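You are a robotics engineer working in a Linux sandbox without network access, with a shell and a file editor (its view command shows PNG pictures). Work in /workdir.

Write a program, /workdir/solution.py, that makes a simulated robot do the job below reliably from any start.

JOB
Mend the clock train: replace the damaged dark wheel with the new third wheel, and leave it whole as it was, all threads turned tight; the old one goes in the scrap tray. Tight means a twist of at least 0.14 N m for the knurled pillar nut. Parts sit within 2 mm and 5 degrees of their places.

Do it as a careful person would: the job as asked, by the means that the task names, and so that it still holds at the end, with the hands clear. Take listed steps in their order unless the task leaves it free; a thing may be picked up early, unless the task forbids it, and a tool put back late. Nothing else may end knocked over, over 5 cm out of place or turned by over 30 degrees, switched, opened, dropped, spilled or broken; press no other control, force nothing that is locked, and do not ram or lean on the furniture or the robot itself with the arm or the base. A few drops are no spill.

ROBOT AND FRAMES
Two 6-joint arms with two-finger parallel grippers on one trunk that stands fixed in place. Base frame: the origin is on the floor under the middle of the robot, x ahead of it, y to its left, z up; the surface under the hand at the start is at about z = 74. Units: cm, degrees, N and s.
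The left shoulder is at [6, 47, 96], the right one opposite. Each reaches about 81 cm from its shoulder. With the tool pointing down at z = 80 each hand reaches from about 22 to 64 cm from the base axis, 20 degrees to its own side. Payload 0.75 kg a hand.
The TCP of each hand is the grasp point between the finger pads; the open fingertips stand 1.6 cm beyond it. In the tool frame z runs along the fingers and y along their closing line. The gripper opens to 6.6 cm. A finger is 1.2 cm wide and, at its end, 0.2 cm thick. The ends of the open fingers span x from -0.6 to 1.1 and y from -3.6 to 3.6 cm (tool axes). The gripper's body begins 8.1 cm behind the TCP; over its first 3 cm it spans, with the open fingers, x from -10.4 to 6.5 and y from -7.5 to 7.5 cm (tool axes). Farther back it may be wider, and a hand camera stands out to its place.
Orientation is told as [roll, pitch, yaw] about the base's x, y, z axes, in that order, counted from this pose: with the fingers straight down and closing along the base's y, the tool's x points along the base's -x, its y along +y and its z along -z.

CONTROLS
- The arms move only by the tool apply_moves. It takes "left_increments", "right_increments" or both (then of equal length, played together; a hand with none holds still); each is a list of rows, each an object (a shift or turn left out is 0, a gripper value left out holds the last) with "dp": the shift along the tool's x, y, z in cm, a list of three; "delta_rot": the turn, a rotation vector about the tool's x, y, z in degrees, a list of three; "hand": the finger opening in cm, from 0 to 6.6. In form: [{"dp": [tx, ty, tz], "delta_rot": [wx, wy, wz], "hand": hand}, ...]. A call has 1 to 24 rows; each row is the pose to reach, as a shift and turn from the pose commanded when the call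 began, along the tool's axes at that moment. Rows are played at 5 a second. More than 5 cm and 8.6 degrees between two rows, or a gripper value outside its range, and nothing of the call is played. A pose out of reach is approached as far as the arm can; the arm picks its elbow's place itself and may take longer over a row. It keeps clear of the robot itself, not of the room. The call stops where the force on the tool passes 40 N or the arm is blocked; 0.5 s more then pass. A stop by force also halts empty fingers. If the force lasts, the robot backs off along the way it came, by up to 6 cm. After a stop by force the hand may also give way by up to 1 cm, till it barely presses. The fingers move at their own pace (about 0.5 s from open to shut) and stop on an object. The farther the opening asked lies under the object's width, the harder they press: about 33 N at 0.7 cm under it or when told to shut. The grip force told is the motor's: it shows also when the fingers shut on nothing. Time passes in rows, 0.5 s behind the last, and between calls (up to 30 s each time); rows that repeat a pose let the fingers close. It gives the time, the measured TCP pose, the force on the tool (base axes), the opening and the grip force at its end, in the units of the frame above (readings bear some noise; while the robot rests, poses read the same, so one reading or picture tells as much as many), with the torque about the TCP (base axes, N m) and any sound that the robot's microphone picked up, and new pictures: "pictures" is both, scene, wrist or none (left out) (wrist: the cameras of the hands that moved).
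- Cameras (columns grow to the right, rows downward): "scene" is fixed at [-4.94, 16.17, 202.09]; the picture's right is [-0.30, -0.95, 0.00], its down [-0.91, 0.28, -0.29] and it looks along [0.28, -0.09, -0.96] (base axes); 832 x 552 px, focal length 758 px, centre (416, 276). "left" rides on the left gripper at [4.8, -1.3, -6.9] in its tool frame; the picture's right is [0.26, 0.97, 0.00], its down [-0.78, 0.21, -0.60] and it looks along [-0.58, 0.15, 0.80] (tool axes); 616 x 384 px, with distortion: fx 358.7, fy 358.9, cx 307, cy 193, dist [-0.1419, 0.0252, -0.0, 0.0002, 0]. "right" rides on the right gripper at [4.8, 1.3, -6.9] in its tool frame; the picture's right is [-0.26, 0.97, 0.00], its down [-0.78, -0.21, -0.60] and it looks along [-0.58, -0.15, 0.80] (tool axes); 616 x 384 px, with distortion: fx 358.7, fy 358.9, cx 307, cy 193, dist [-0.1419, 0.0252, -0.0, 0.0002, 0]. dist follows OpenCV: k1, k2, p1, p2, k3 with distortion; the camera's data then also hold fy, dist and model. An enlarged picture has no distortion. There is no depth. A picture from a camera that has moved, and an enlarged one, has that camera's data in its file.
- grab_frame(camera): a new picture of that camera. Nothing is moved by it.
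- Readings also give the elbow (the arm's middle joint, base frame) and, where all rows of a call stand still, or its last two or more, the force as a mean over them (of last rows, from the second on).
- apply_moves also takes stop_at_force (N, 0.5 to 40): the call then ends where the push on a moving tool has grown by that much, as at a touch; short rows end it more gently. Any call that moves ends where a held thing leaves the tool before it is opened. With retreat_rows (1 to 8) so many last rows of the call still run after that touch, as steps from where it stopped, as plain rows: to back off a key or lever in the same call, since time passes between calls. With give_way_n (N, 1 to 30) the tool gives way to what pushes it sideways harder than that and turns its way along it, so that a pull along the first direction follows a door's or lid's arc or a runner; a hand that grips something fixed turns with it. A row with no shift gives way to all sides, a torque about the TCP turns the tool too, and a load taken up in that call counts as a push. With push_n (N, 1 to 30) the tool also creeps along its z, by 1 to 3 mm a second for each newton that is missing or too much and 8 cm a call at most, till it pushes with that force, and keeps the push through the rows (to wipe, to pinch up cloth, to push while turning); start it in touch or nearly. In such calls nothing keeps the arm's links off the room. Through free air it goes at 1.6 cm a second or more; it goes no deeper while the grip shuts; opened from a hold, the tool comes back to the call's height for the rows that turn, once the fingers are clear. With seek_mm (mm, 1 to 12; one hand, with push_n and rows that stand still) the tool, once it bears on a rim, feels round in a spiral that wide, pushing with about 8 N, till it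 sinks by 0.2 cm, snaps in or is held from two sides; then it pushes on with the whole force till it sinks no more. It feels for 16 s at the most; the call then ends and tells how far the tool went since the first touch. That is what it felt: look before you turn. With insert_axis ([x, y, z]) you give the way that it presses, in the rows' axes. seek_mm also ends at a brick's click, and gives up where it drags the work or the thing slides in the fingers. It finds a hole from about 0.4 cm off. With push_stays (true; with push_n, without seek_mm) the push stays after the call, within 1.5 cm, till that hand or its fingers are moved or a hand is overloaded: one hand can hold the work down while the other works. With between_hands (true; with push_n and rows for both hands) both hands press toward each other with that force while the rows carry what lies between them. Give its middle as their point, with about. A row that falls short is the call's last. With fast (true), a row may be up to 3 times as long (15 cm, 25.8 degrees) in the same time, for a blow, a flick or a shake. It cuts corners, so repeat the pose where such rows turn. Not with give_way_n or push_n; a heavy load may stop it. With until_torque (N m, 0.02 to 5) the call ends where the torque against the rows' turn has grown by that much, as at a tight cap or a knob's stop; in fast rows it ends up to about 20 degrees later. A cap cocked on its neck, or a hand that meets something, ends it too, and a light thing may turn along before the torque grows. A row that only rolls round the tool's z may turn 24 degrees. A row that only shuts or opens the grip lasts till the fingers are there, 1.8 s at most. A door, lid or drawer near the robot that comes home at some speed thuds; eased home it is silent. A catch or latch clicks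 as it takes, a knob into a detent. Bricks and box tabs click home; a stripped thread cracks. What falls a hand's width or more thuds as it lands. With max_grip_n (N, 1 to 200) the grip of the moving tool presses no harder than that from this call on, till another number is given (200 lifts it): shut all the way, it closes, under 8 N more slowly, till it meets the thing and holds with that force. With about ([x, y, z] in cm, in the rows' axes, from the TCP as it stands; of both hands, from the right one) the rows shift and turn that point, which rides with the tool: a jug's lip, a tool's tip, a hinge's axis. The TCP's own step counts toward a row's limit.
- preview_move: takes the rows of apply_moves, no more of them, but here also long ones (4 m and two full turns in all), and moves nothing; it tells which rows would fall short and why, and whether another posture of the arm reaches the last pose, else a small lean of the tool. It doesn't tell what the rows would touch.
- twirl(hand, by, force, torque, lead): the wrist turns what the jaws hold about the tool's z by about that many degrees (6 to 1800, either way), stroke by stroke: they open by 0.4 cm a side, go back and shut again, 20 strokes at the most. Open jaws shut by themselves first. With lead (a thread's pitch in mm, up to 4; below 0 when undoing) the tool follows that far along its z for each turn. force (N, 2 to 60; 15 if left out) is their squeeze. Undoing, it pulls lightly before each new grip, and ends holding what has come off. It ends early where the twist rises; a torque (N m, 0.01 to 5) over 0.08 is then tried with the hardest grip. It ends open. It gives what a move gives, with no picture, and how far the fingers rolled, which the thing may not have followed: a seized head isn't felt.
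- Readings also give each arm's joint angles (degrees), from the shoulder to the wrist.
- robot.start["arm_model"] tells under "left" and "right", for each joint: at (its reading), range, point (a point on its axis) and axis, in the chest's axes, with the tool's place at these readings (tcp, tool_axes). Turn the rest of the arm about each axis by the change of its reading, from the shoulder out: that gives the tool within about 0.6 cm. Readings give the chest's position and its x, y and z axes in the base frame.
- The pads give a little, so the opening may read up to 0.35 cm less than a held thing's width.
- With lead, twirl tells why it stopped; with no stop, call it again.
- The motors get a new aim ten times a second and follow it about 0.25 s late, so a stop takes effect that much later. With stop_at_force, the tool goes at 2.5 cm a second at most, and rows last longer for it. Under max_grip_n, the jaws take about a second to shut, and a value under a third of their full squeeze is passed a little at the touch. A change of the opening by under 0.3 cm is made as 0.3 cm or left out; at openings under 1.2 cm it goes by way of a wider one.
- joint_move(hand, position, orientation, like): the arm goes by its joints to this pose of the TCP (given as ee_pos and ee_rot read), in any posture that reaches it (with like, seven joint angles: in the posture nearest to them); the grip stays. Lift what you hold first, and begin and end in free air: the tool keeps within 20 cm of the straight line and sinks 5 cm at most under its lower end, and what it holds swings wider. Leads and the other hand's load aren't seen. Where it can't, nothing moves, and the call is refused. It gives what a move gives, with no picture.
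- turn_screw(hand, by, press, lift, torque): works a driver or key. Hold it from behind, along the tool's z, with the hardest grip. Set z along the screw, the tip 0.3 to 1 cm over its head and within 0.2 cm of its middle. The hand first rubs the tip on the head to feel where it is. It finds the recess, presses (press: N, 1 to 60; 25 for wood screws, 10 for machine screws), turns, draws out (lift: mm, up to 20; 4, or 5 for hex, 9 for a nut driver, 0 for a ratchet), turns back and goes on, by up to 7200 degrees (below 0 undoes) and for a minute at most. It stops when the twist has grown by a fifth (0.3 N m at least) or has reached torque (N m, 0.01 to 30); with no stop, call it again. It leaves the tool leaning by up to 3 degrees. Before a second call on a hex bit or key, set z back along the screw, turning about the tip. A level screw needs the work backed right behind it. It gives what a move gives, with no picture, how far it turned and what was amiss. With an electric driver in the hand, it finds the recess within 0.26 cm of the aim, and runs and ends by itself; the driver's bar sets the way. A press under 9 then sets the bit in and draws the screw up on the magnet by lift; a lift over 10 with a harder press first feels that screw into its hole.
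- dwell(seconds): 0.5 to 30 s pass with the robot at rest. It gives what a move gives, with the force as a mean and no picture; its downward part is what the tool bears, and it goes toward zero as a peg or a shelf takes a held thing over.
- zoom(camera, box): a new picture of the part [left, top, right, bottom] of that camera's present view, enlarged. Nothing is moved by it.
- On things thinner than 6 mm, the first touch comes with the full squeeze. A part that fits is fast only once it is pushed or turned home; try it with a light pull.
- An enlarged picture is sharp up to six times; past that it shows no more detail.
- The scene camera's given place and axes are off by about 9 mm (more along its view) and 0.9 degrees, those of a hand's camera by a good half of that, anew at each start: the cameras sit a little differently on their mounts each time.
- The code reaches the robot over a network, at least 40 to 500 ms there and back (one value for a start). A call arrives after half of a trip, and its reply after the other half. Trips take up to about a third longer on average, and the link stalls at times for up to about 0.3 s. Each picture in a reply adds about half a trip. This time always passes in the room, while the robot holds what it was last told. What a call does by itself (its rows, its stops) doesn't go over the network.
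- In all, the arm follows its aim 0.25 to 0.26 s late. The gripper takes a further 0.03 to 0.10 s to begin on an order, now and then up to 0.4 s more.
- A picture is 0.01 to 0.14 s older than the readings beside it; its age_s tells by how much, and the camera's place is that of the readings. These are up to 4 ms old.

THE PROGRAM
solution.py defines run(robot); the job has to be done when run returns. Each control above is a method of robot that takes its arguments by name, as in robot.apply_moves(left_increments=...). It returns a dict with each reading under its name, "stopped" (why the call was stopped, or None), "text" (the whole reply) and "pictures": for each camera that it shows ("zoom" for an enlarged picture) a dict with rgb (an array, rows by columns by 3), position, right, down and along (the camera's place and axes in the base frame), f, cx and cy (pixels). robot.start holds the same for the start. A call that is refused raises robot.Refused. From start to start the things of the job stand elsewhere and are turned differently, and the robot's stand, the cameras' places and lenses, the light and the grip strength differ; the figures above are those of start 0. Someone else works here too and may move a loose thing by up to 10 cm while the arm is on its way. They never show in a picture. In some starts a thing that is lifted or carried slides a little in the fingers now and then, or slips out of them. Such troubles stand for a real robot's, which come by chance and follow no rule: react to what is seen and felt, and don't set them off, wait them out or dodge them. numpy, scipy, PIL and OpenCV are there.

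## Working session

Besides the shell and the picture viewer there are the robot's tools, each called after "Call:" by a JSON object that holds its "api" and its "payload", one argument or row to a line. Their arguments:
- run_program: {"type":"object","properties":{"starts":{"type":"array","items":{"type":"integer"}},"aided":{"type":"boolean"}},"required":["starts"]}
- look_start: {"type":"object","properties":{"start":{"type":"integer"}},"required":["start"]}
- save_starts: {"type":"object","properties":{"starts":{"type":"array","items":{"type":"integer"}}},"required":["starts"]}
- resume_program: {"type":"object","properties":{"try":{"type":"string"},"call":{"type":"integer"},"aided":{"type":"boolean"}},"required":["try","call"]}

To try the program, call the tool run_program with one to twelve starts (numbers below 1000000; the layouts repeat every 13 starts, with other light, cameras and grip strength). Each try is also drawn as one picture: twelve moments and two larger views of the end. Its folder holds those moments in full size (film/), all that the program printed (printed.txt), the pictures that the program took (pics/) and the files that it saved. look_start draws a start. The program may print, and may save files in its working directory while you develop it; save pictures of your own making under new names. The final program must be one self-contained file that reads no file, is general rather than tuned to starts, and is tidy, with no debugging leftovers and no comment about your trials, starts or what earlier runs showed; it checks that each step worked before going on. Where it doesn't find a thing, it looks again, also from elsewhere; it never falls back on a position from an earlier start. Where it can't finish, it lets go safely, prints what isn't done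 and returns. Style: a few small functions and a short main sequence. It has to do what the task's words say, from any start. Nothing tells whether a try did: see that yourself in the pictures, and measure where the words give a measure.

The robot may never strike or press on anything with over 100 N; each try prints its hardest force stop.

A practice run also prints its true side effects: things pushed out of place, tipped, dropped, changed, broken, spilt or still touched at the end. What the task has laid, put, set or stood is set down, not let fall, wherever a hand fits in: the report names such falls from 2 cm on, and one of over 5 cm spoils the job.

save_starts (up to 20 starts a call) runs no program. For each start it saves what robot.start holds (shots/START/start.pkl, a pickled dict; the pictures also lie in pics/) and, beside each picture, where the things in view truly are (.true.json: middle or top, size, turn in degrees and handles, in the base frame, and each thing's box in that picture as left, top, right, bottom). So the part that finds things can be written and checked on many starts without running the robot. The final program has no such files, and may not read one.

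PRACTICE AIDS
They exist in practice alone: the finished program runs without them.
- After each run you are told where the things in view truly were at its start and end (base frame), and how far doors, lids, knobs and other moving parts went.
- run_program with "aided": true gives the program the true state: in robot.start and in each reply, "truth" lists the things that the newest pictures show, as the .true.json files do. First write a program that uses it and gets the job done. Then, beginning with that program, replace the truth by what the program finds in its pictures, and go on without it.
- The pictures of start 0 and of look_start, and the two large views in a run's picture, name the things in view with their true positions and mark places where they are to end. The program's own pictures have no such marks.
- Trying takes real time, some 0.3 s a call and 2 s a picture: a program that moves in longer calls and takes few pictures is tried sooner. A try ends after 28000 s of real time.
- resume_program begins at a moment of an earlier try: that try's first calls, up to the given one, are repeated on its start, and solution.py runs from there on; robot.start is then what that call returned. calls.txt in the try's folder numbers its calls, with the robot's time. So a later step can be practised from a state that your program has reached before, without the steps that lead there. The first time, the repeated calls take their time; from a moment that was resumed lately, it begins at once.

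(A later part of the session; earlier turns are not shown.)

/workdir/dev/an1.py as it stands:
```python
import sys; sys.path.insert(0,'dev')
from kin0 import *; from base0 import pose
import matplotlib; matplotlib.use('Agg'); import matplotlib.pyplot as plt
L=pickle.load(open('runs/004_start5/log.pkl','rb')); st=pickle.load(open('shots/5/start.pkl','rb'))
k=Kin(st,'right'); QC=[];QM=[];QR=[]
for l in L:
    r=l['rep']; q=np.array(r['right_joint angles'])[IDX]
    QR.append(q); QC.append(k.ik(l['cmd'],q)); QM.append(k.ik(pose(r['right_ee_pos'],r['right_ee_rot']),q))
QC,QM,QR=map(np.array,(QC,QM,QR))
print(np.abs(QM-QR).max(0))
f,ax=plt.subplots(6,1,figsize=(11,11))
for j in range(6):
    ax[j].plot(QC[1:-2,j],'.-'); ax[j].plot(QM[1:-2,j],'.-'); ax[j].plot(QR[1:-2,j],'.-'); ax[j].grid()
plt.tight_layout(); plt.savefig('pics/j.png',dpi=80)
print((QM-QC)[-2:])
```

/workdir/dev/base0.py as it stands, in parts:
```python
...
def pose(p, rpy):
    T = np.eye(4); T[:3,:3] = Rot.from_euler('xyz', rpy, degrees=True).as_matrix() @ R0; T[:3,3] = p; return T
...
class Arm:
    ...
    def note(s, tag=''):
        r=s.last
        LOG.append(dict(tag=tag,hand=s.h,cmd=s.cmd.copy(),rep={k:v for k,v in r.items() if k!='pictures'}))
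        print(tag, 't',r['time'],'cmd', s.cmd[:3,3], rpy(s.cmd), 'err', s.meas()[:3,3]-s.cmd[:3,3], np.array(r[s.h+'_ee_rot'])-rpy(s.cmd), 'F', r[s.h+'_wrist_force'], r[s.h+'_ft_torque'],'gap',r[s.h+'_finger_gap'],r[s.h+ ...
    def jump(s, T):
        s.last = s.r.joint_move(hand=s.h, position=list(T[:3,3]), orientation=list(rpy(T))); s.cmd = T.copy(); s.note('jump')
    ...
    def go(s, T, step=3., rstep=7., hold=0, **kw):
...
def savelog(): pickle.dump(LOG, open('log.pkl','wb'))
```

View /workdir/pics/a.png

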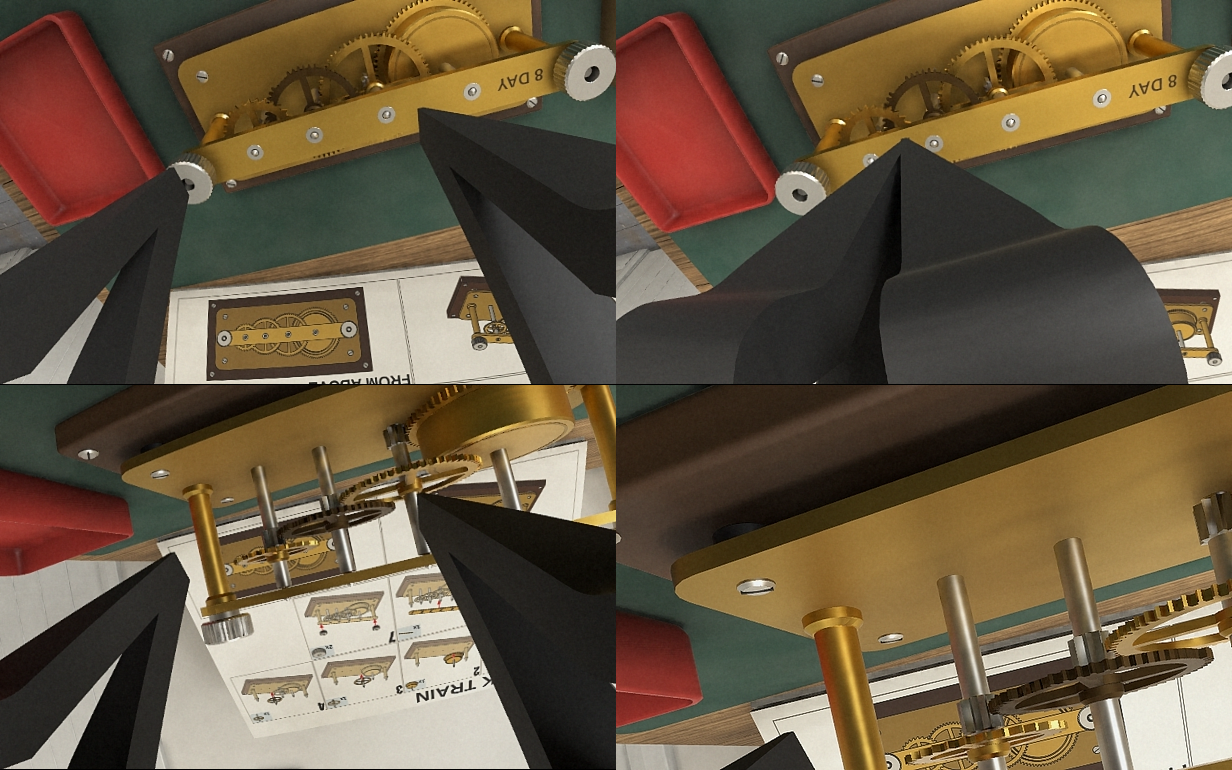

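```bash
cd /workdir; cat > dev/plot.py <<'EOF'
import numpy as np, cv2
COL=[(200,0,0),(0,0,220),(0,150,0),(0,150,200),(150,0,150),(0,0,0)]
def plot(panels,name,w=1000,h=150):
    ims=[]
    for ser in panels:
        im=np.full((h,w,3),255,np.uint8)
        ser=[(np.arange(len(s)),np.array(s)) if not isinstance(s,tuple) else (np.array(s[0]),np.array(s[1])) for s in ser]
        x0=min(s[0].min() for s in ser);x1=max(s[0].max() for s in ser);y0=min(s[1].min() for s in ser);y1=max(s[1].max() for s in ser)+1e-9
        for i,(x,y) in enumerate(ser):
            P=np.c_[60+(x-x0)/(x1-x0)*(w-70),h-8-(y-y0)/(y1-y0)*(h-16)].astype(np.int32)
            cv2.polylines(im,[P],False,COL[i%6],1,cv2.LINE_AA)
            for p in P: cv2.circle(im,tuple(map(int,p)),2,COL[i%6],-1)
        cv2.putText(im,'%.2f'%y1,(2,14),0,.45,(0,0,0));cv2.putText(im,'%.2f'%y0,(2,h-4),0,.45,(0,0,0)); im[-1]=0
        ims.append(im)
    cv2.imwrite(name,np.vstack(ims))
EOF
sed -i 's/^import matplotlib.*/from plot import plot/; /^f,ax=/d; /^for j in range(6):/d; /ax\[j\]/d; s/^plt.tight.*/plot([[QC[1:-2,j],QM[1:-2,j],QR[1:-2,j]] for j in range(6)],"pics\/j.png")/' dev/an1.py; python3 dev/an1.py
```

```text
[0.08 0.1  0.12 0.1  0.17 0.15]
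[[-0.11  1.88 -0.34  0.7  -0.25 -0.46]
 [-0.32  0.3  -0.07  0.86 -0.49 -0.9 ]]
```

View /workdir/pics/j.png

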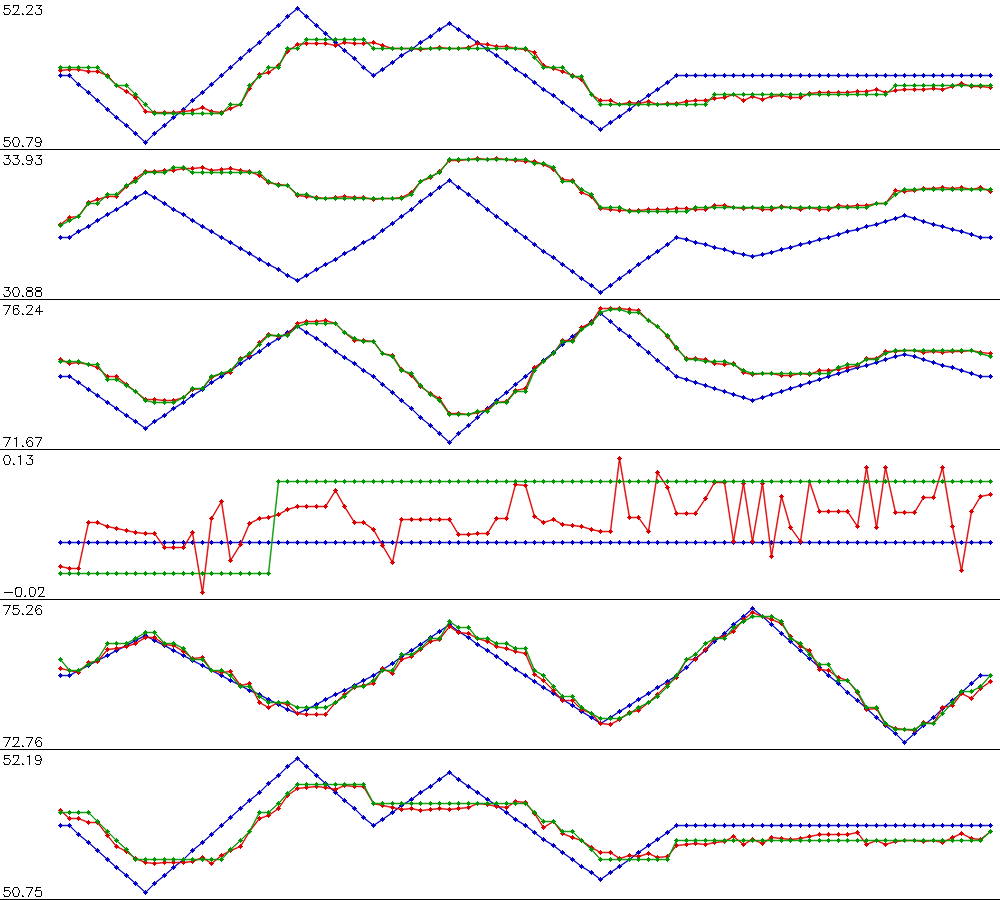

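```bash
cd /workdir
sed -i "s/^        print(tag, 't'/        if VERB: print(tag, 't'/; s/^LOG=\[\]/LOG=[]; VERB=False; PICS=[]/" dev/base0.py
cat >> dev/base0.py <<'EOF'
def keep(r, tag, arm=None):
    for c,p in r['pictures'].items():
        PICS.append(dict(p, tag=tag, cam=c, rep=None if arm is None else {k:v for k,v in arm.last.items() if k!='pictures'}))
def savepics(): pickle.dump(PICS, open('pics.pkl','wb'))
EOF
cat dev/base0.py > solution.py; cat >> solution.py <<'EOF'
def run(robot):
    a = Arm(robot,'right')
    a.jump(pose([33,-10,100],[0,0,0]))
    for i,(p,o) in enumerate([([42,-6,92],[0,20,0]),([40,-6,90],[0,0,0]),([39,-12,88],[0,0,30]),([38,-12,88],[0,-20,50]),([37,-12,88],[0,0,90]),([37,-2,90],[0,0,-45]),([38,-3,90],[0,0,-90]),([36,-3,90],[0,-10,0]),([32,-6,84],[0,-30,0]),([30,-6,79],[0,-40,0])]):
        keep(a.go(pose(p,o),hold=2,pictures='wrist'),'v%d'%i,a)
    keep(robot.zoom(camera='right',box=[100,0,400,187]),'side1',a)
    keep(robot.zoom(camera='right',box=[250,0,550,187]),'side2',a)
    a.go(pose([30,-6,90],[0,-40,0]))
    a.go(pose([40,-12,100],[0,-30,0]))
    for g in (6.6,4,2,0.6,0):
        keep(a.go(a.cmd,hand=g,hold=3,pictures='wrist'),'g%.1f'%g,a)
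        if g in(2,0): keep(robot.zoom(camera='right',box=[210,90,370,190]),'gz%.1f'%g,a)
    a.go(pose([30,-32,100],[0,0,0]))
    b = Arm(robot,'left'); b.jump(pose([30,30,100],[0,0,0]))
    keep(robot.grab_frame(camera='scene'),'scene')
    keep(robot.zoom(camera='scene',box=[415,230,595,350]),'scenez')
    keep(robot.zoom(camera='scene',box=[240,235,378,327]),'scenez2')
    savelog(); savepics()
EOF
```

```text
(no output)
```

Call:
{"api": "run_program", "payload": {
  "starts": [5]
}}

```text
start 5: the program ran to its end; ended at 48 s after 27 calls; force stops 0; side effects: none; picture: runs/005_start5/film.png
truly, at the start (base frame, cm): spring barrel middle [38.5, -1.8, 78.9], turned -90.0 degrees; centre wheel middle [38.5, -5.5, 78.9], turned -90.0 degrees; third wheel middle [33.7, 23.4, 75.7], turned 78.0 degrees; escape wheel middle [38.5, -11.6, 78.9], turned -90.0 degrees; train bridge middle [38.5, -6.0, 81.8], turned -90.0 degrees; knurled pillar nut middle [38.5, 2.7, 82.7], turned -90.0 degrees; knurled pillar nut middle [38.5, -14.7, 82.7], turned -90.0 degrees; damaged dark wheel middle [38.5, -8.8, 78.9], turned -90.0 degrees; scrap top [35.5, -26.5, 74.4], turned -90.0 degrees; wheel block middle [36.0, 13.0, 75.0], turned -90.0 degrees; scrap tray middle [35.5, -26.5, 75.2], turned -90.0 degrees; sweep hand middle [25.5, 33.5, 76.1], turned -90.0 degrees; long clock hand middle [25.9, 39.0, 76.0], turned -90.0 degrees; leaflet middle [65.5, -8.2, 87.3], turned -99.0 degrees; hands board middle [25.7, 43.0, 75.0], turned -90.0 degrees; short clock hand middle [25.0, 44.5, 76.0], turned -90.0 degrees
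truly, at the end (base frame, cm): spring barrel middle [38.5, -1.8, 78.9], turned -90.0 degrees; centre wheel middle [38.5, -5.5, 78.9], turned -90.0 degrees; third wheel middle [33.7, 23.4, 75.7], turned 78.0 degrees; escape wheel middle [38.5, -11.6, 78.9], turned -90.0 degrees; train bridge middle [38.5, -6.0, 81.8], turned -90.0 degrees; knurled pillar nut middle [38.5, 2.7, 82.7], turned -90.0 degrees; knurled pillar nut middle [38.5, -14.7, 82.7], turned -90.0 degrees; damaged dark wheel middle [38.5, -8.8, 78.9], turned -90.0 degrees; scrap top [35.5, -26.5, 74.4], turned -90.0 degrees; sweep hand middle [25.5, 33.5, 76.1], turned -90.0 degrees; long clock hand middle [25.9, 39.0, 76.0], turned -90.0 degrees; scrap tray middle [35.5, -26.5, 75.2], turned -90.0 degrees; short clock hand middle [25.0, 44.5, 76.0], turned -90.0 degrees; hands board middle [25.7, 43.0, 75.0], turned -90.0 degrees; wheel block middle [36.0, 13.0, 75.0], turned -90.0 degrees; hour stud middle [27.9, 49.8, 76.1], turned -90.0 degrees
```

```bash
cd /workdir; cat > dev/mont.py <<'EOF'
import numpy as np, cv2
def mont(ims,name,cols=3,labels=None,scale=1.0):
    h=max(i.shape[0] for i in ims); w=max(i.shape[1] for i in ims); rows=-(-len(ims)//cols)
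    W=np.zeros((rows*h,cols*w,3),np.uint8)
    for k,i in enumerate(ims):
        if i.ndim==2: i=np.dstack([i]*3)
        i=np.ascontiguousarray(i).copy()
        if labels: cv2.putText(i,str(labels[k]),(3,16),0,.55,(255,0,255),2)
        W[(k//cols)*h:(k//cols)*h+i.shape[0],(k%cols)*w:(k%cols)*w+i.shape[1]]=i
    if scale!=1: W=cv2.resize(W,None,fx=scale,fy=scale,interpolation=cv2.INTER_AREA)
    cv2.imwrite(name,W[...,::-1])
EOF
python3 -c "
import sys,pickle; sys.path.insert(0,'dev'); from mont import *
P=pickle.load(open('runs/005_start5/pics.pkl','rb'))
mont([p['rgb'] for p in P[:12]],'pics/a.png',3,[p['tag'] for p in P[:12]])
Q=[P[i] for i in (12,14,15,16,17,18)]
mont([p['rgb'] for p in Q],'pics/b.png',3,[p['tag'] for p in Q])
"
```

```text
(no output)
```

View /workdir/pics/a.png

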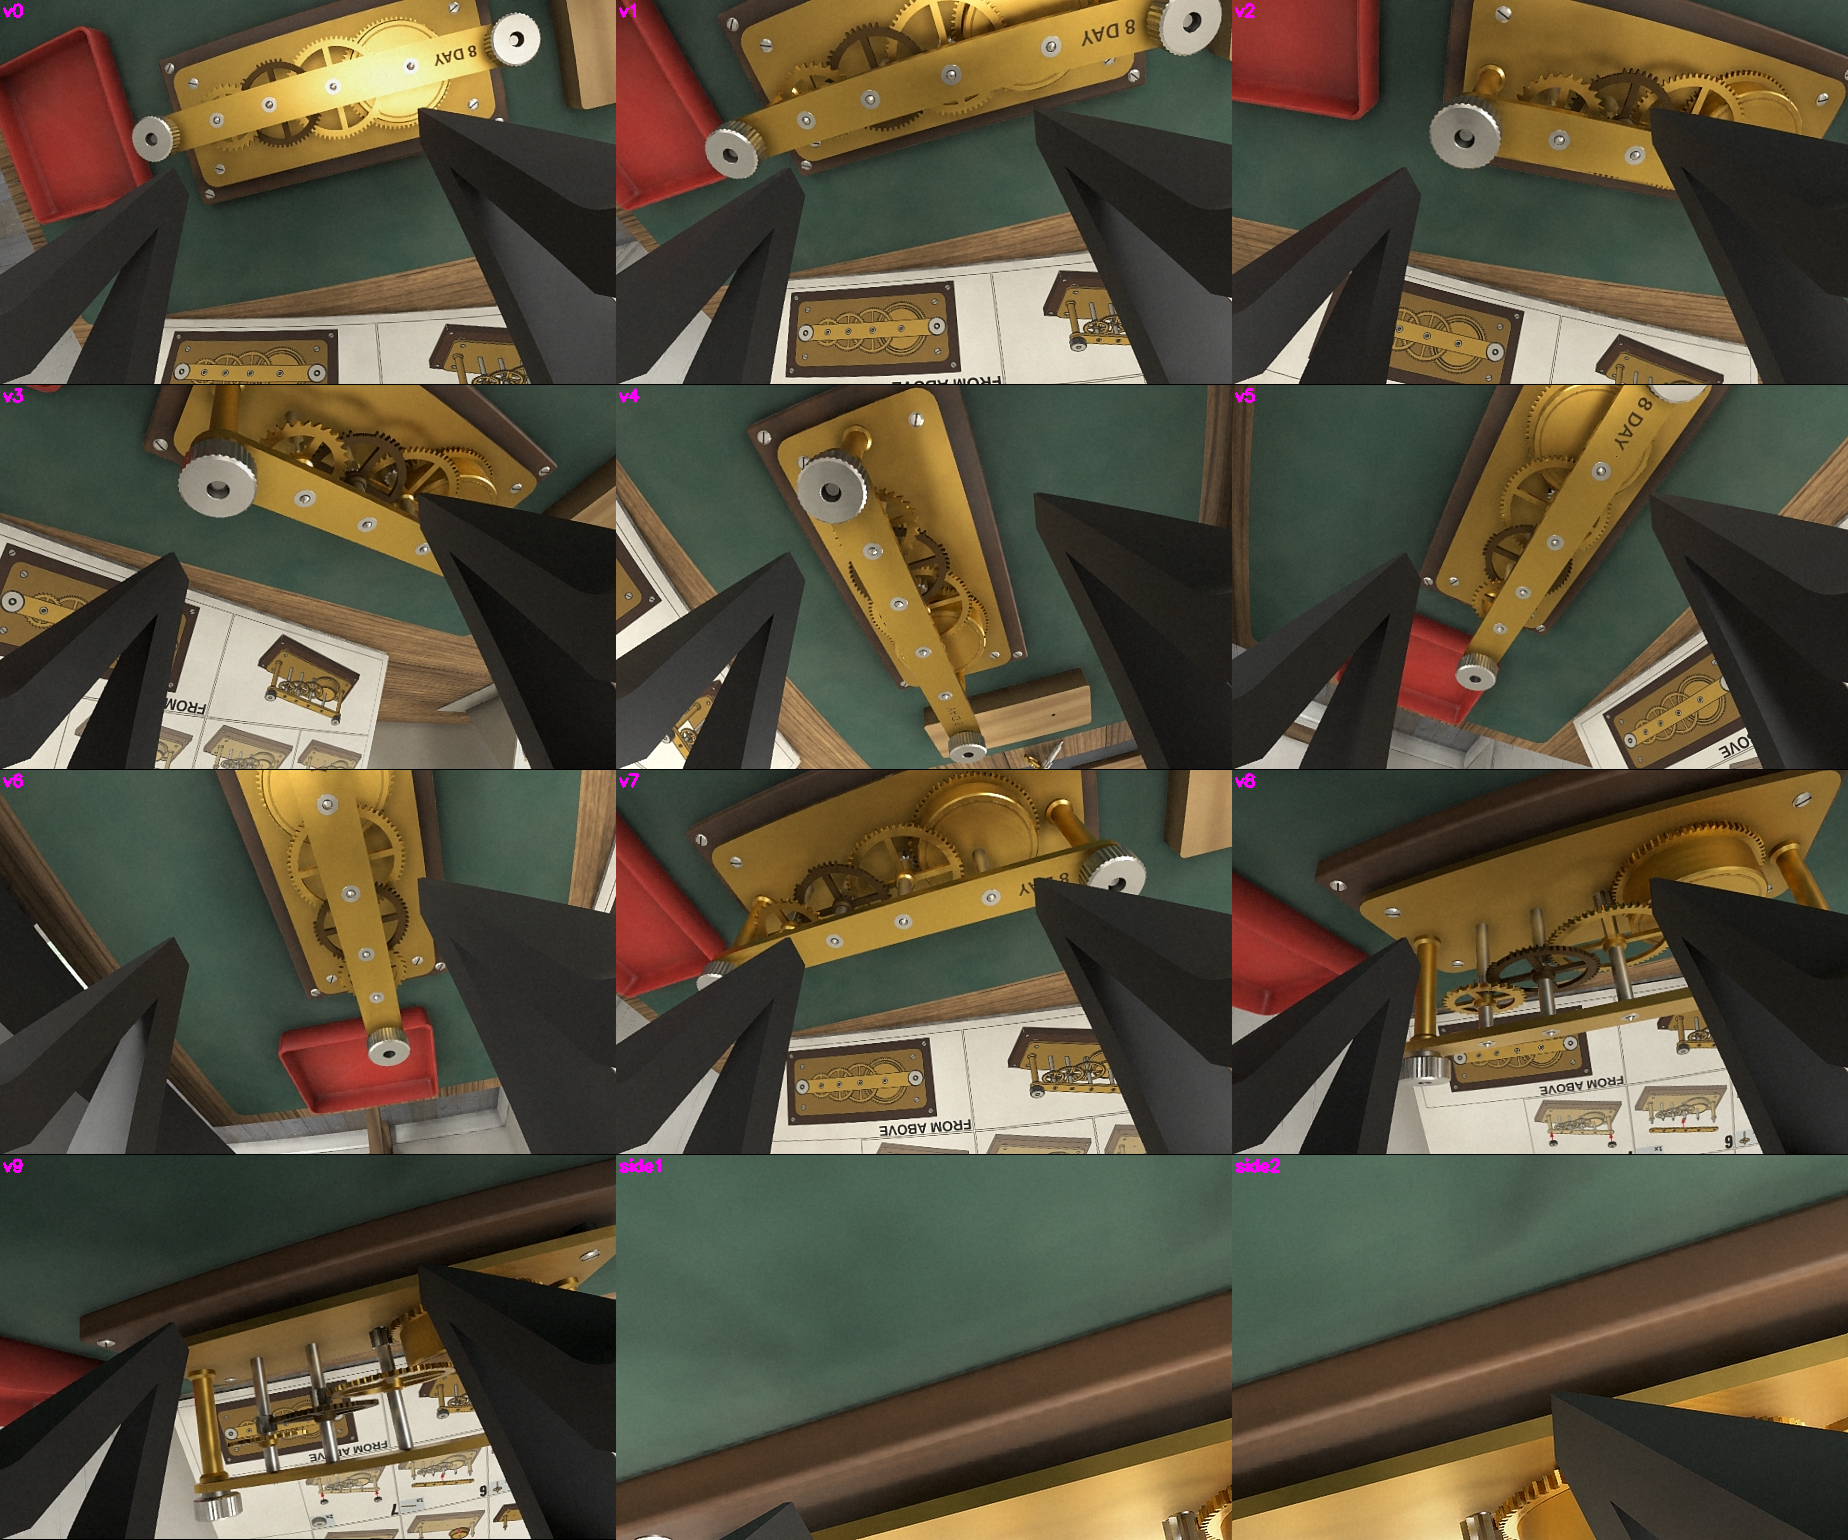

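View /workdir/pics/b.png

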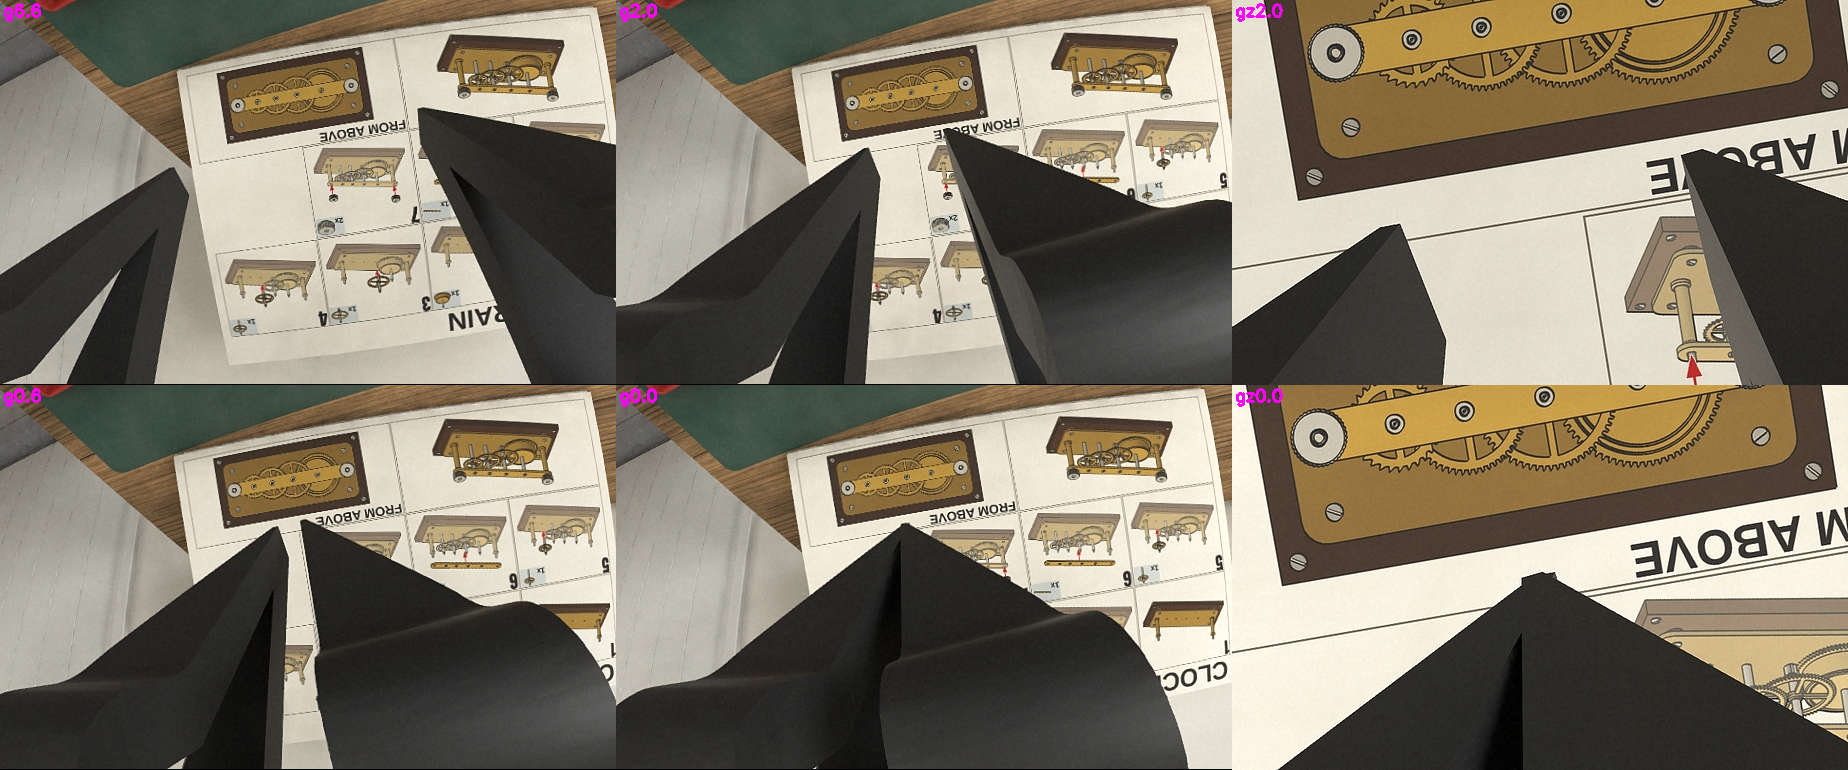

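```bash
cd /workdir; cat > dev/ba1.py <<'EOF'
import sys,pickle; sys.path.insert(0,'dev')
import numpy as np, cv2
from scipy.optimize import least_squares
from scipy.spatial.transform import Rotation as Rot
from base0 import pose
np.set_printoptions(precision=2,suppress=True,linewidth=200)
P=pickle.load(open('runs/005_start5/pics.pkl','rb'))
obs={0:dict(nE=(151,138),nB=(516,39),j3=(217,120),j2=(269,104),j1=(333,86),j0=(411,66),p10=(195,83),p11=(220,168),p00=(454,7),p01=(474,104),b10=(169,68),b11=(210,194)),
1:dict(nE=(114,155),nB=(575,21),j3=(190,120),j2=(254,99),j1=(335,73),j0=(434,46),p10=(150,45),p11=(189,148),p01=(492,61),b10=(117,23),b11=(190,166),b01=(518,75)),
3:dict(nE=(217,104),j3=(306,113),j2=(367,139),b10=(160,59),b00=(545,85),p00=(516,103)),
4:dict(nE=(215,107),nB=(351,370),j3=(257,166),j2=(283,219),j1=(307,267),j0=(330,311),p10=(300,35),p00=(379,269),b11=(148,52),b00=(402,269)),
5:dict(nE=(244,294),j3=(268,244),j2=(291,208),j1=(323,157),j0=(369,86),b11=(196,196),p11=(222,196),b10=(309,244)) if 0 else dict(nE=(244,294),j3=(268,244),j2=(291,208),j1=(323,157),j0=(369,86),b10=(196,196),p10=(222,196),b11=(309,244)),
7:dict(b10=(85,70),p10=(120,92),j2=(219,171),j1=(287,152),j0=(375,128),nB=(500,113)),
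8:dict(b10=(107,116),p10=(160,142),p11=(226,193),p00=(570,29),j3=(257,274),j2=(320,263),j1=(398,247),nE=(195,312))}
def campose(p):
    T=np.eye(4); T[:3,:3]=np.c_[p['right'],p['down'],p['along']]; T[:3,3]=p['position']; return T
def proj(p,T,X):
    Y=(X-T[:3,3])@T[:3,:3]; x=Y[:,:2]/Y[:,2:]
    if 'dist' in p:
        r2=(x**2).sum(1,keepdims=True); x=x*(1+p['dist'][0]*r2+p['dist'][1]*r2**2)
    return x*[p['f'],p.get('fy',p['f'])]+[p['cx']-.5,p['cy']-.5]
M=np.eye(4); M[:3,:3]=Rot.from_euler('z',-90,degrees=True).as_matrix(); M[:3,3]=[38.5,-6,0]
def pts(d):
    o=dict(nE=(8.7,0,d[10]),nB=(-8.7,0,d[10]))
    for i in range(4): o['j%d'%i]=(d[i],0,82.0)
    for a in (0,1):
        for b in (0,1):
            o['p%d%d'%(a,b)]=((2*a-1)*d[4],(2*b-1)*d[5],d[6]); o['b%d%d'%(a,b)]=((2*a-1)*d[7],(2*b-1)*d[8],d[9])
    return o
d0=np.array([-4.2,-.5,2.75,5.6,9,3,76.2,10.5,4.5,75.2,83.3])
V=list(obs)
def cam(v,x):
    T=np.linalg.inv(M)@campose(P[v]); T[:3,:3]=T[:3,:3]@Rot.from_rotvec(x[:3]).as_matrix(); T[:3,3]+=x[3:]; return T
def res(x):
    o=pts(x[:11]); r=[]
    for i,v in enumerate(V):
        T=cam(v,x[11+6*i:17+6*i]); r.append((proj(P[v],T,np.array([o[k] for k in obs[v]]))-np.array(list(obs[v].values()))).ravel())
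    return np.concatenate(r)
s=least_squares(res,np.r_[d0,np.zeros(6*len(V))],loss='soft_l1')
print(s.x[:11],np.sqrt(np.mean(s.fun**2)),np.abs(s.fun).max())
out={}
for i,v in enumerate(V):
    x=s.x[11+6*i:17+6*i]; T=M@cam(v,x); N=campose(P[v]); r=P[v]['rep']; H=pose(r['right_ee_pos'],r['right_ee_rot'])
    E=T@np.linalg.inv(N); Ht=E@H; out[v]=cam(v,x)
    print(v,'tcp err',Ht[:3,3]-H[:3,3],'rot err base',Rot.from_matrix(E[:3,:3]).as_rotvec(degrees=True),'tool',H[:3,:3].T@Rot.from_matrix(E[:3,:3]).as_rotvec(degrees=True),r['right_joint angles'])
print(np.array2string(np.linalg.inv(H)@N,precision=4))
pickle.dump(out,open('dev/ba1.pkl','wb'))
EOF
python3 dev/ba1.py
```

```text
[-4.18 -0.46  2.78  5.58  8.64  3.05 76.11 10.5   4.72 75.06 83.24] 4.561083480310936 39.93719271151906
0 tcp err [-0.28 -0.11 -0.03] rot err base [ 0.2   2.65 -1.82] tool [-0.81  2.68  1.6 ] [44.4, 62.5, 0.0, 16.6, 14.5, 115.5, 48.8]
1 tcp err [-0.11 -0.03 -0.3 ] rot err base [ 1.01  3.41 -2.95] tool [-1.05  3.49  2.85] [50.7, 39.7, 0.0, 63.5, -0.5, 78.4, 50.7]
3 tcp err [ 3.75  0.4  -0.41] rot err base [-13.04  54.68 -26.15] tool [-23.4   45.62  34.85] [47.5, 19.0, 0.0, 104.6, 0.1, 37.9, -2.4]
4 tcp err [-0.36 -0.33 -0.22] rot err base [-0.42  2.81 -3.63] tool [-2.86  0.45  3.59] [48.6, 26.7, 0.0, 88.5, -0.7, 65.5, -40.4]
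5 tcp err [ 0.12 -0.09 -0.34] rot err base [ 0.94  2.65 -3.01] tool [1.25 2.59 2.94] [55.6, 42.2, 0.0, 57.5, -0.6, 81.4, 100.4]
7 tcp err [-0.09 -0.14 -0.43] rot err base [ 0.99  2.86 -3.36] tool [-0.39  2.97  3.39] [59.2, 36.3, 0.0, 70.7, -9.8, 69.8, 62.7]
8 tcp err [ 0.29 -0.41 -0.6 ] rot err base [ 1.03  1.13 -4.28] tool [1.23 1.26 4.19] [69.2, 30.7, 0.0, 98.5, -39.6, 48.2, 95.1]
[[-0.2547 -0.7765 -0.5764  4.771 ]
 [ 0.967  -0.204  -0.1527  1.1788]
 [ 0.0011 -0.5963  0.8028 -6.8991]
 [ 0.      0.      0.      1.    ]]
```

```bash
cd /workdir; python3 -c "
import sys,pickle; sys.path.insert(0,'dev'); from mont import *
ims=[];L=[]
for s in range(12):
    st=pickle.load(open(f'shots/{s}/start.pkl','rb'))
    for h in ('left','right'):
        ims.append(st['pictures'][h]['rgb']); L.append(f'{s}{h[0]}')
mont(ims,'pics/a.png',5,L,0.6)
P=pickle.load(open('runs/005_start5/pics.pkl','rb'))
mont([P[-2]['rgb'],P[-1]['rgb']],'pics/b.png',2)
"
```

```text
(no output)
```

View /workdir/pics/a.png

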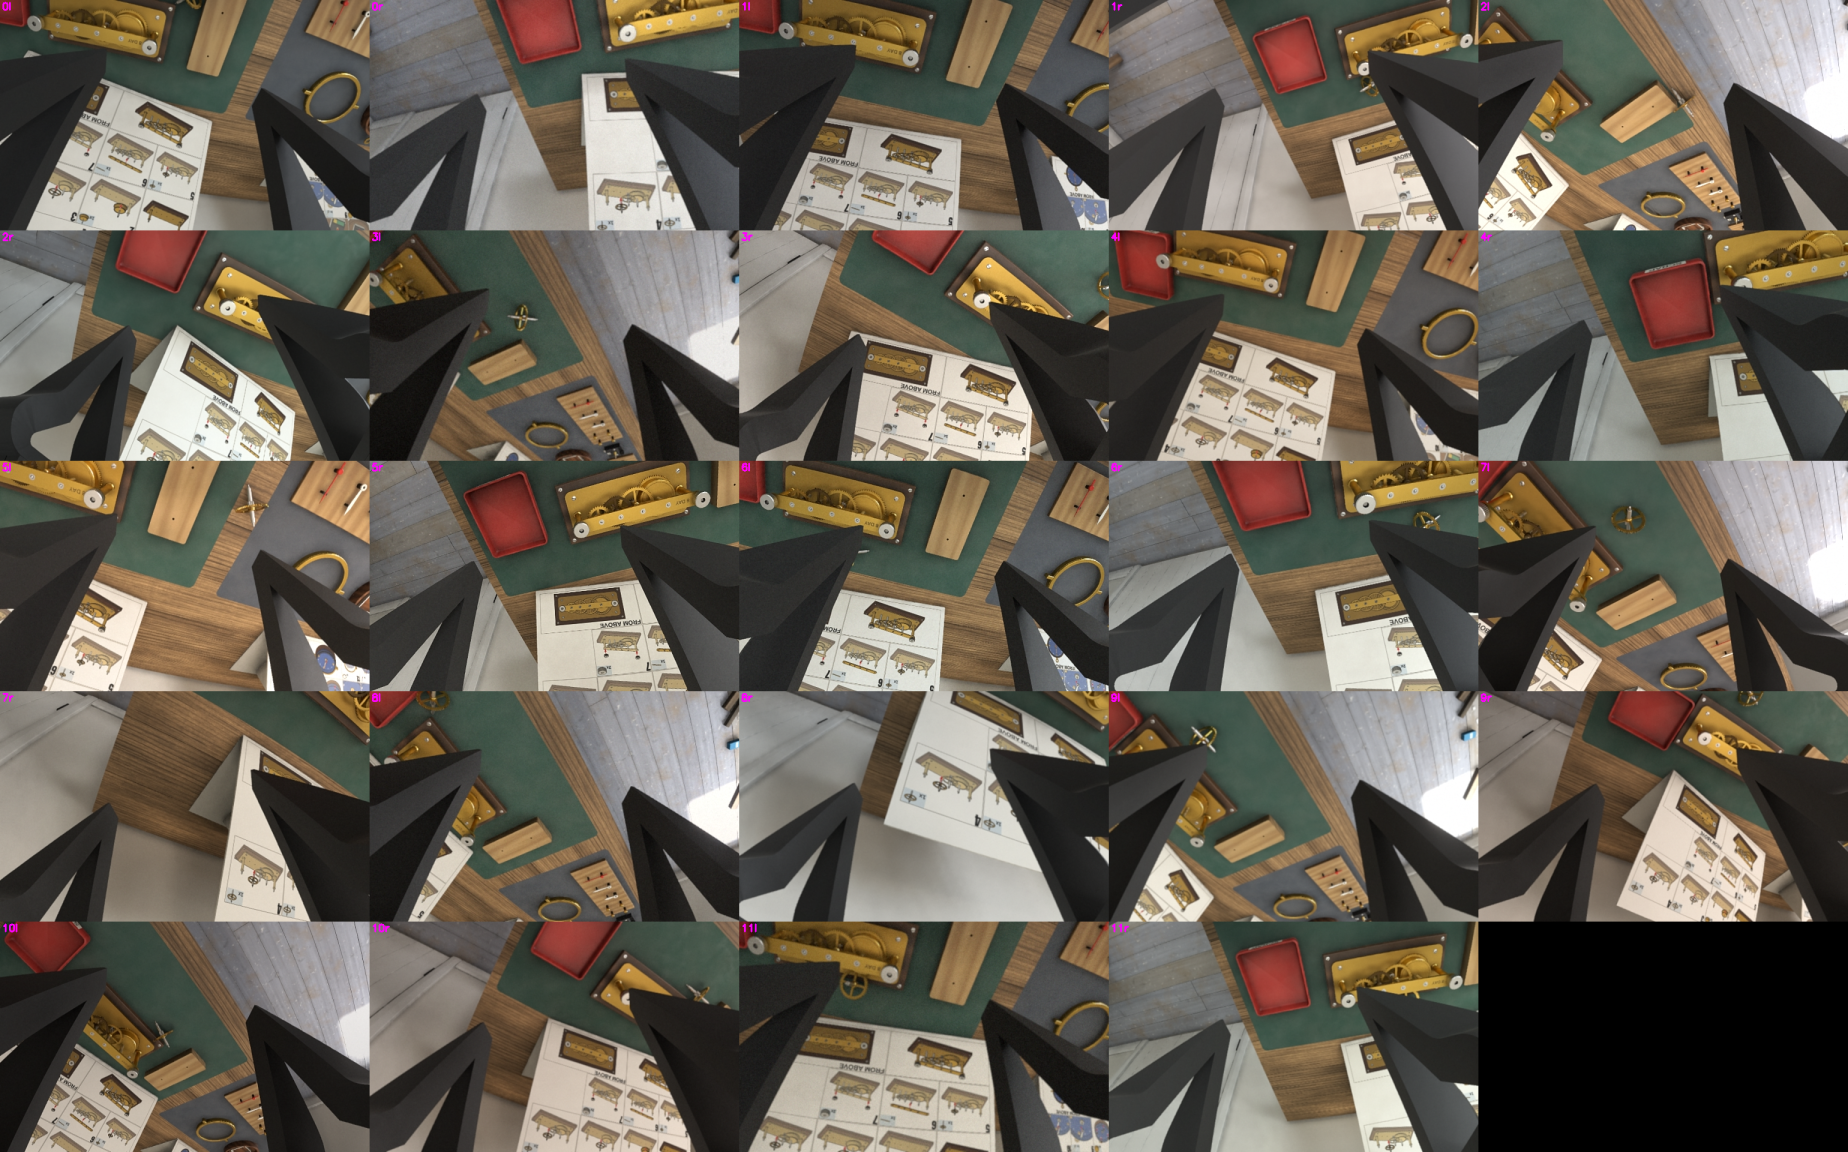

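View /workdir/pics/b.png

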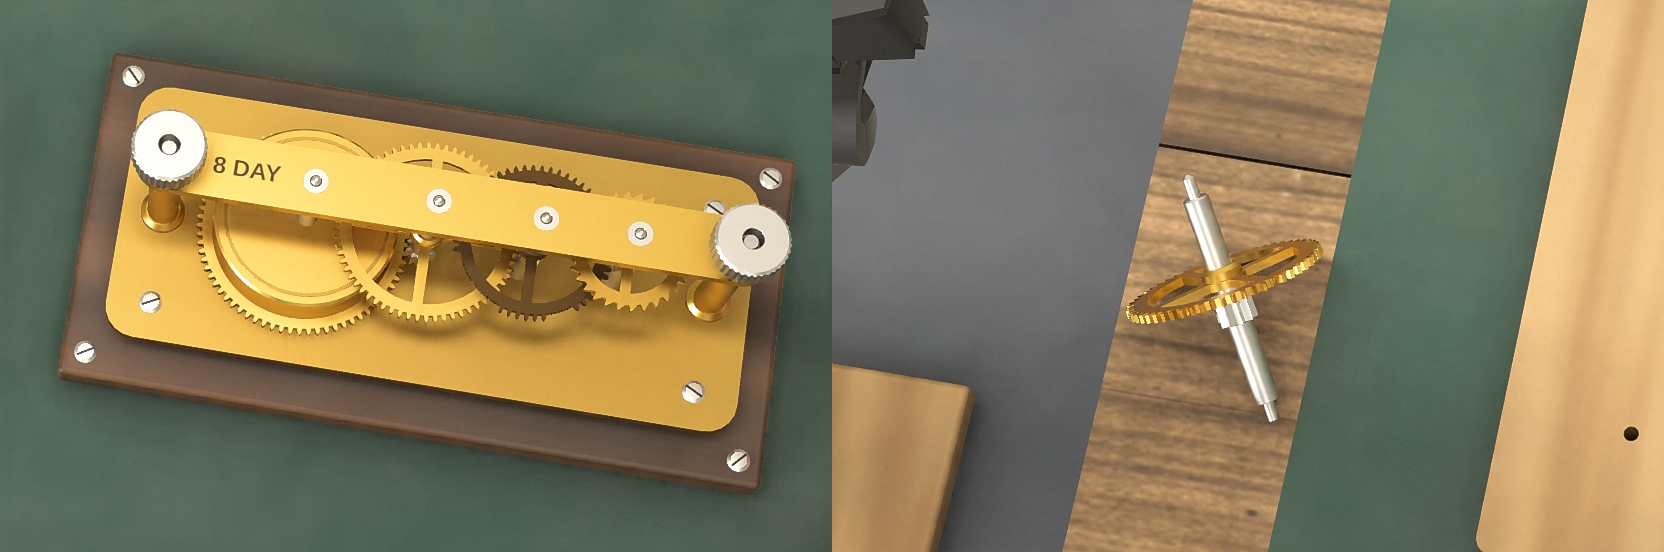

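```bash
cd /workdir
python3 -c "
import sys,pickle; sys.path.insert(0,'dev'); import numpy as np
np.set_printoptions(precision=2,suppress=True)
P=pickle.load(open('runs/005_start5/pics.pkl','rb'))
def st(im,x,y,n):
    c=im[y-1:y+2,x-1:x+2].reshape(-1,3).mean(0)+4; print(n,c-4,np.log(c[:2]/c[1:]))
im=P[0]['rgb']
for n,x,y in [('spec',400,50),('spec2',370,80),('plate',230,75),('brown',185,60),('mat',300,220),('tray',80,120),('nut',142,130),('finger',560,170),('block',595,60),('paper',400,340),('table',480,280) if 0 else ('table',400,285)]: st(im,x,y,n)
im=P[8]['rgb']
for n,x,y in [('plate',280,110),('plateside',280,86),('shadow',280,80),('brown',280,65),('pillar',193,220),('arbor',250,170),('arbor2',313,230),('mat',100,50),('dark',280,205)]: st(im,x,y,n)
im=P[-1]['rgb']
for n,x,y in [('wood',320,450),('arbor',420,370),('rim',470,250),('rim2',310,300),('grey',200,200)]: st(im,x,y,n)
for s in range(13):
    S=pickle.load(open(f'shots/{s}/start.pkl','rb'))
    o=[]
    for c in ('scene','left','right'):
        im=S['pictures'][c]['rgb'][::2,::2].reshape(-1,3).astype(float)+4
        ab=np.log(im[:,:2]/im[:,1:]); m=np.zeros(2)
        for r in (.25,.15,.1): m=np.median(ab[(np.abs(ab-m).max(1)<r)],0)
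        g=(ab[:,0]-m[0]<-.2); y=(ab[:,1]-m[1]>.6)
        o+=[m,np.median(ab[g],0)-m,np.median(im[g,1]),np.median(ab[y],0)-m,'|']
    print(s,*o)
"
```

```text
spec [240.44 239.22 159.22] [0.01 0.4 ]
spec2 [240.44 243.78 188.44] [-0.01  0.25]
plate [162.89 129.44  57.67] [0.22 0.77]
brown [70.67 58.67 49.  ] [0.18 0.17]
mat [45.   58.89 50.44] [-0.25  0.14]
tray [145.    50.89  43.33] [1.   0.15]
nut [146.   140.33 127.33] [0.04 0.09]
finger [50.56 48.11 45.78] [0.05 0.05]
block [175.33 143.33  98.56] [0.2  0.36]
paper [204.89 197.56 182.89] [0.04 0.08]
table [145.   113.56  78.33] [0.24 0.36]
plate [110.44  80.44  32.  ] [0.3  0.85]
plateside [103.89  75.44  29.11] [0.31 0.88]
shadow [41.56 28.    5.33] [0.35 1.23]
brown [31.   23.78 17.78] [0.23 0.24]
pillar [126.89  94.56  33.78] [0.28 0.96]
arbor [144.56 120.78  78.67] [0.17 0.41]
arbor2 [71.22 66.22 56.  ] [0.07 0.16]
mat [46.89 58.33 49.89] [-0.2   0.15]
dark [58.44 66.33 54.11] [-0.12  0.19]
wood [162.44 127.89  89.56] [0.23 0.34]
arbor [220.   215.11 202.89] [0.02 0.06]
rim [147.67  98.11  46.89] [0.4 0.7]
rim2 [122.78  89.44  53.56] [0.31 0.48]
grey [120.78 122.   121.56] [-0.01  0.  ]
0 [0.   0.02] [-0.25  0.11] 74.0 [0.24 0.78] | [0.   0.04] [-0.25  0.09] 75.0 [0.25 0.77] | [0. 0.] [-0.24  0.11] 84.0 [0.22 0.77] |
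1 [0.04 0.04] [-0.25  0.09] 70.0 [0.25 0.77] | [0.02 0.03] [-0.26  0.09] 73.0 [0.23 0.77] | [0.04 0.03] [-0.25  0.1 ] 82.0 [0.23 0.76] |
2 [-0.01  0.  ] [-0.24  0.14] 88.0 [0.26 0.81] | [0.02 0.  ] [-0.23  0.16] 105.0 [0.28 0.84] | [-0.01  0.03] [-0.24  0.1 ] 93.0 [0.23 0.75] |
3 [0.04 0.04] [-0.25  0.11] 90.0 [0.22 0.75] | [0.02 0.01] [-0.25  0.14] 79.0 [0.27 0.84] | [0.04 0.07] [-0.26  0.06] 91.0 [0.2  0.68] |
4 [0.04 0.07] [-0.25  0.12] 84.0 [0.25 0.79] | [0.05 0.07] [-0.23  0.12] 80.0 [0.26 0.79] | [-0.02  0.02] [-0.25  0.1 ] 72.0 [0.26 0.8 ] |
5 [0.04 0.05] [-0.25  0.1 ] 76.0 [0.24 0.76] | [0.05 0.06] [-0.24  0.1 ] 94.0 [0.24 0.79] | [0.03 0.06] [-0.25  0.1 ] 76.0 [0.23 0.76] |
6 [0.07 0.08] [-0.24  0.09] 58.0 [0.29 0.74] | [0.   0.03] [-0.25  0.11] 79.0 [0.25 0.79] | [-0.01  0.03] [-0.24  0.1 ] 85.0 [0.24 0.77] |
7 [0.02 0.01] [-0.24  0.11] 85.0 [0.24 0.78] | [0.04 0.02] [-0.23  0.12] 91.0 [0.28 0.81] | [0.05 0.08] [-0.24  0.09] 80.0 [0.24 0.7 ] |
8 [0.03 0.05] [-0.25  0.09] 76.0 [0.28 0.8 ] | [0.02 0.01] [-0.24  0.15] 89.0 [0.28 0.84] | [0.   0.03] [-0.22  0.11] 66.0 [0.23 0.71] |
9 [0.07 0.08] [-0.25  0.09] 85.0 [0.24 0.76] | [0.01 0.02] [-0.25  0.11] 92.0 [0.27 0.82] | [0.08 0.08] [-0.25  0.07] 83.0 [0.2  0.71] |
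10 [0.06 0.04] [-0.25  0.11] 93.0 [0.25 0.78] | [0.04 0.03] [-0.25  0.12] 74.0 [0.28 0.84] | [0.07 0.07] [-0.25  0.08] 76.0 [0.21 0.72] |
11 [0.04 0.04] [-0.25  0.11] 81.0 [0.23 0.73] | [0.03 0.08] [-0.25  0.09] 71.0 [0.25 0.78] | [-0.01  0.05] [-0.24  0.1 ] 80.0 [0.25 0.77] |
12 [0.   0.01] [-0.24  0.1 ] 85.0 [0.23 0.75] | [0.03 0.05] [-0.24  0.1 ] 103.0 [0.23 0.75] | [0.07 0.05] [-0.24  0.1 ] 114.0 [0.2  0.74] |
```

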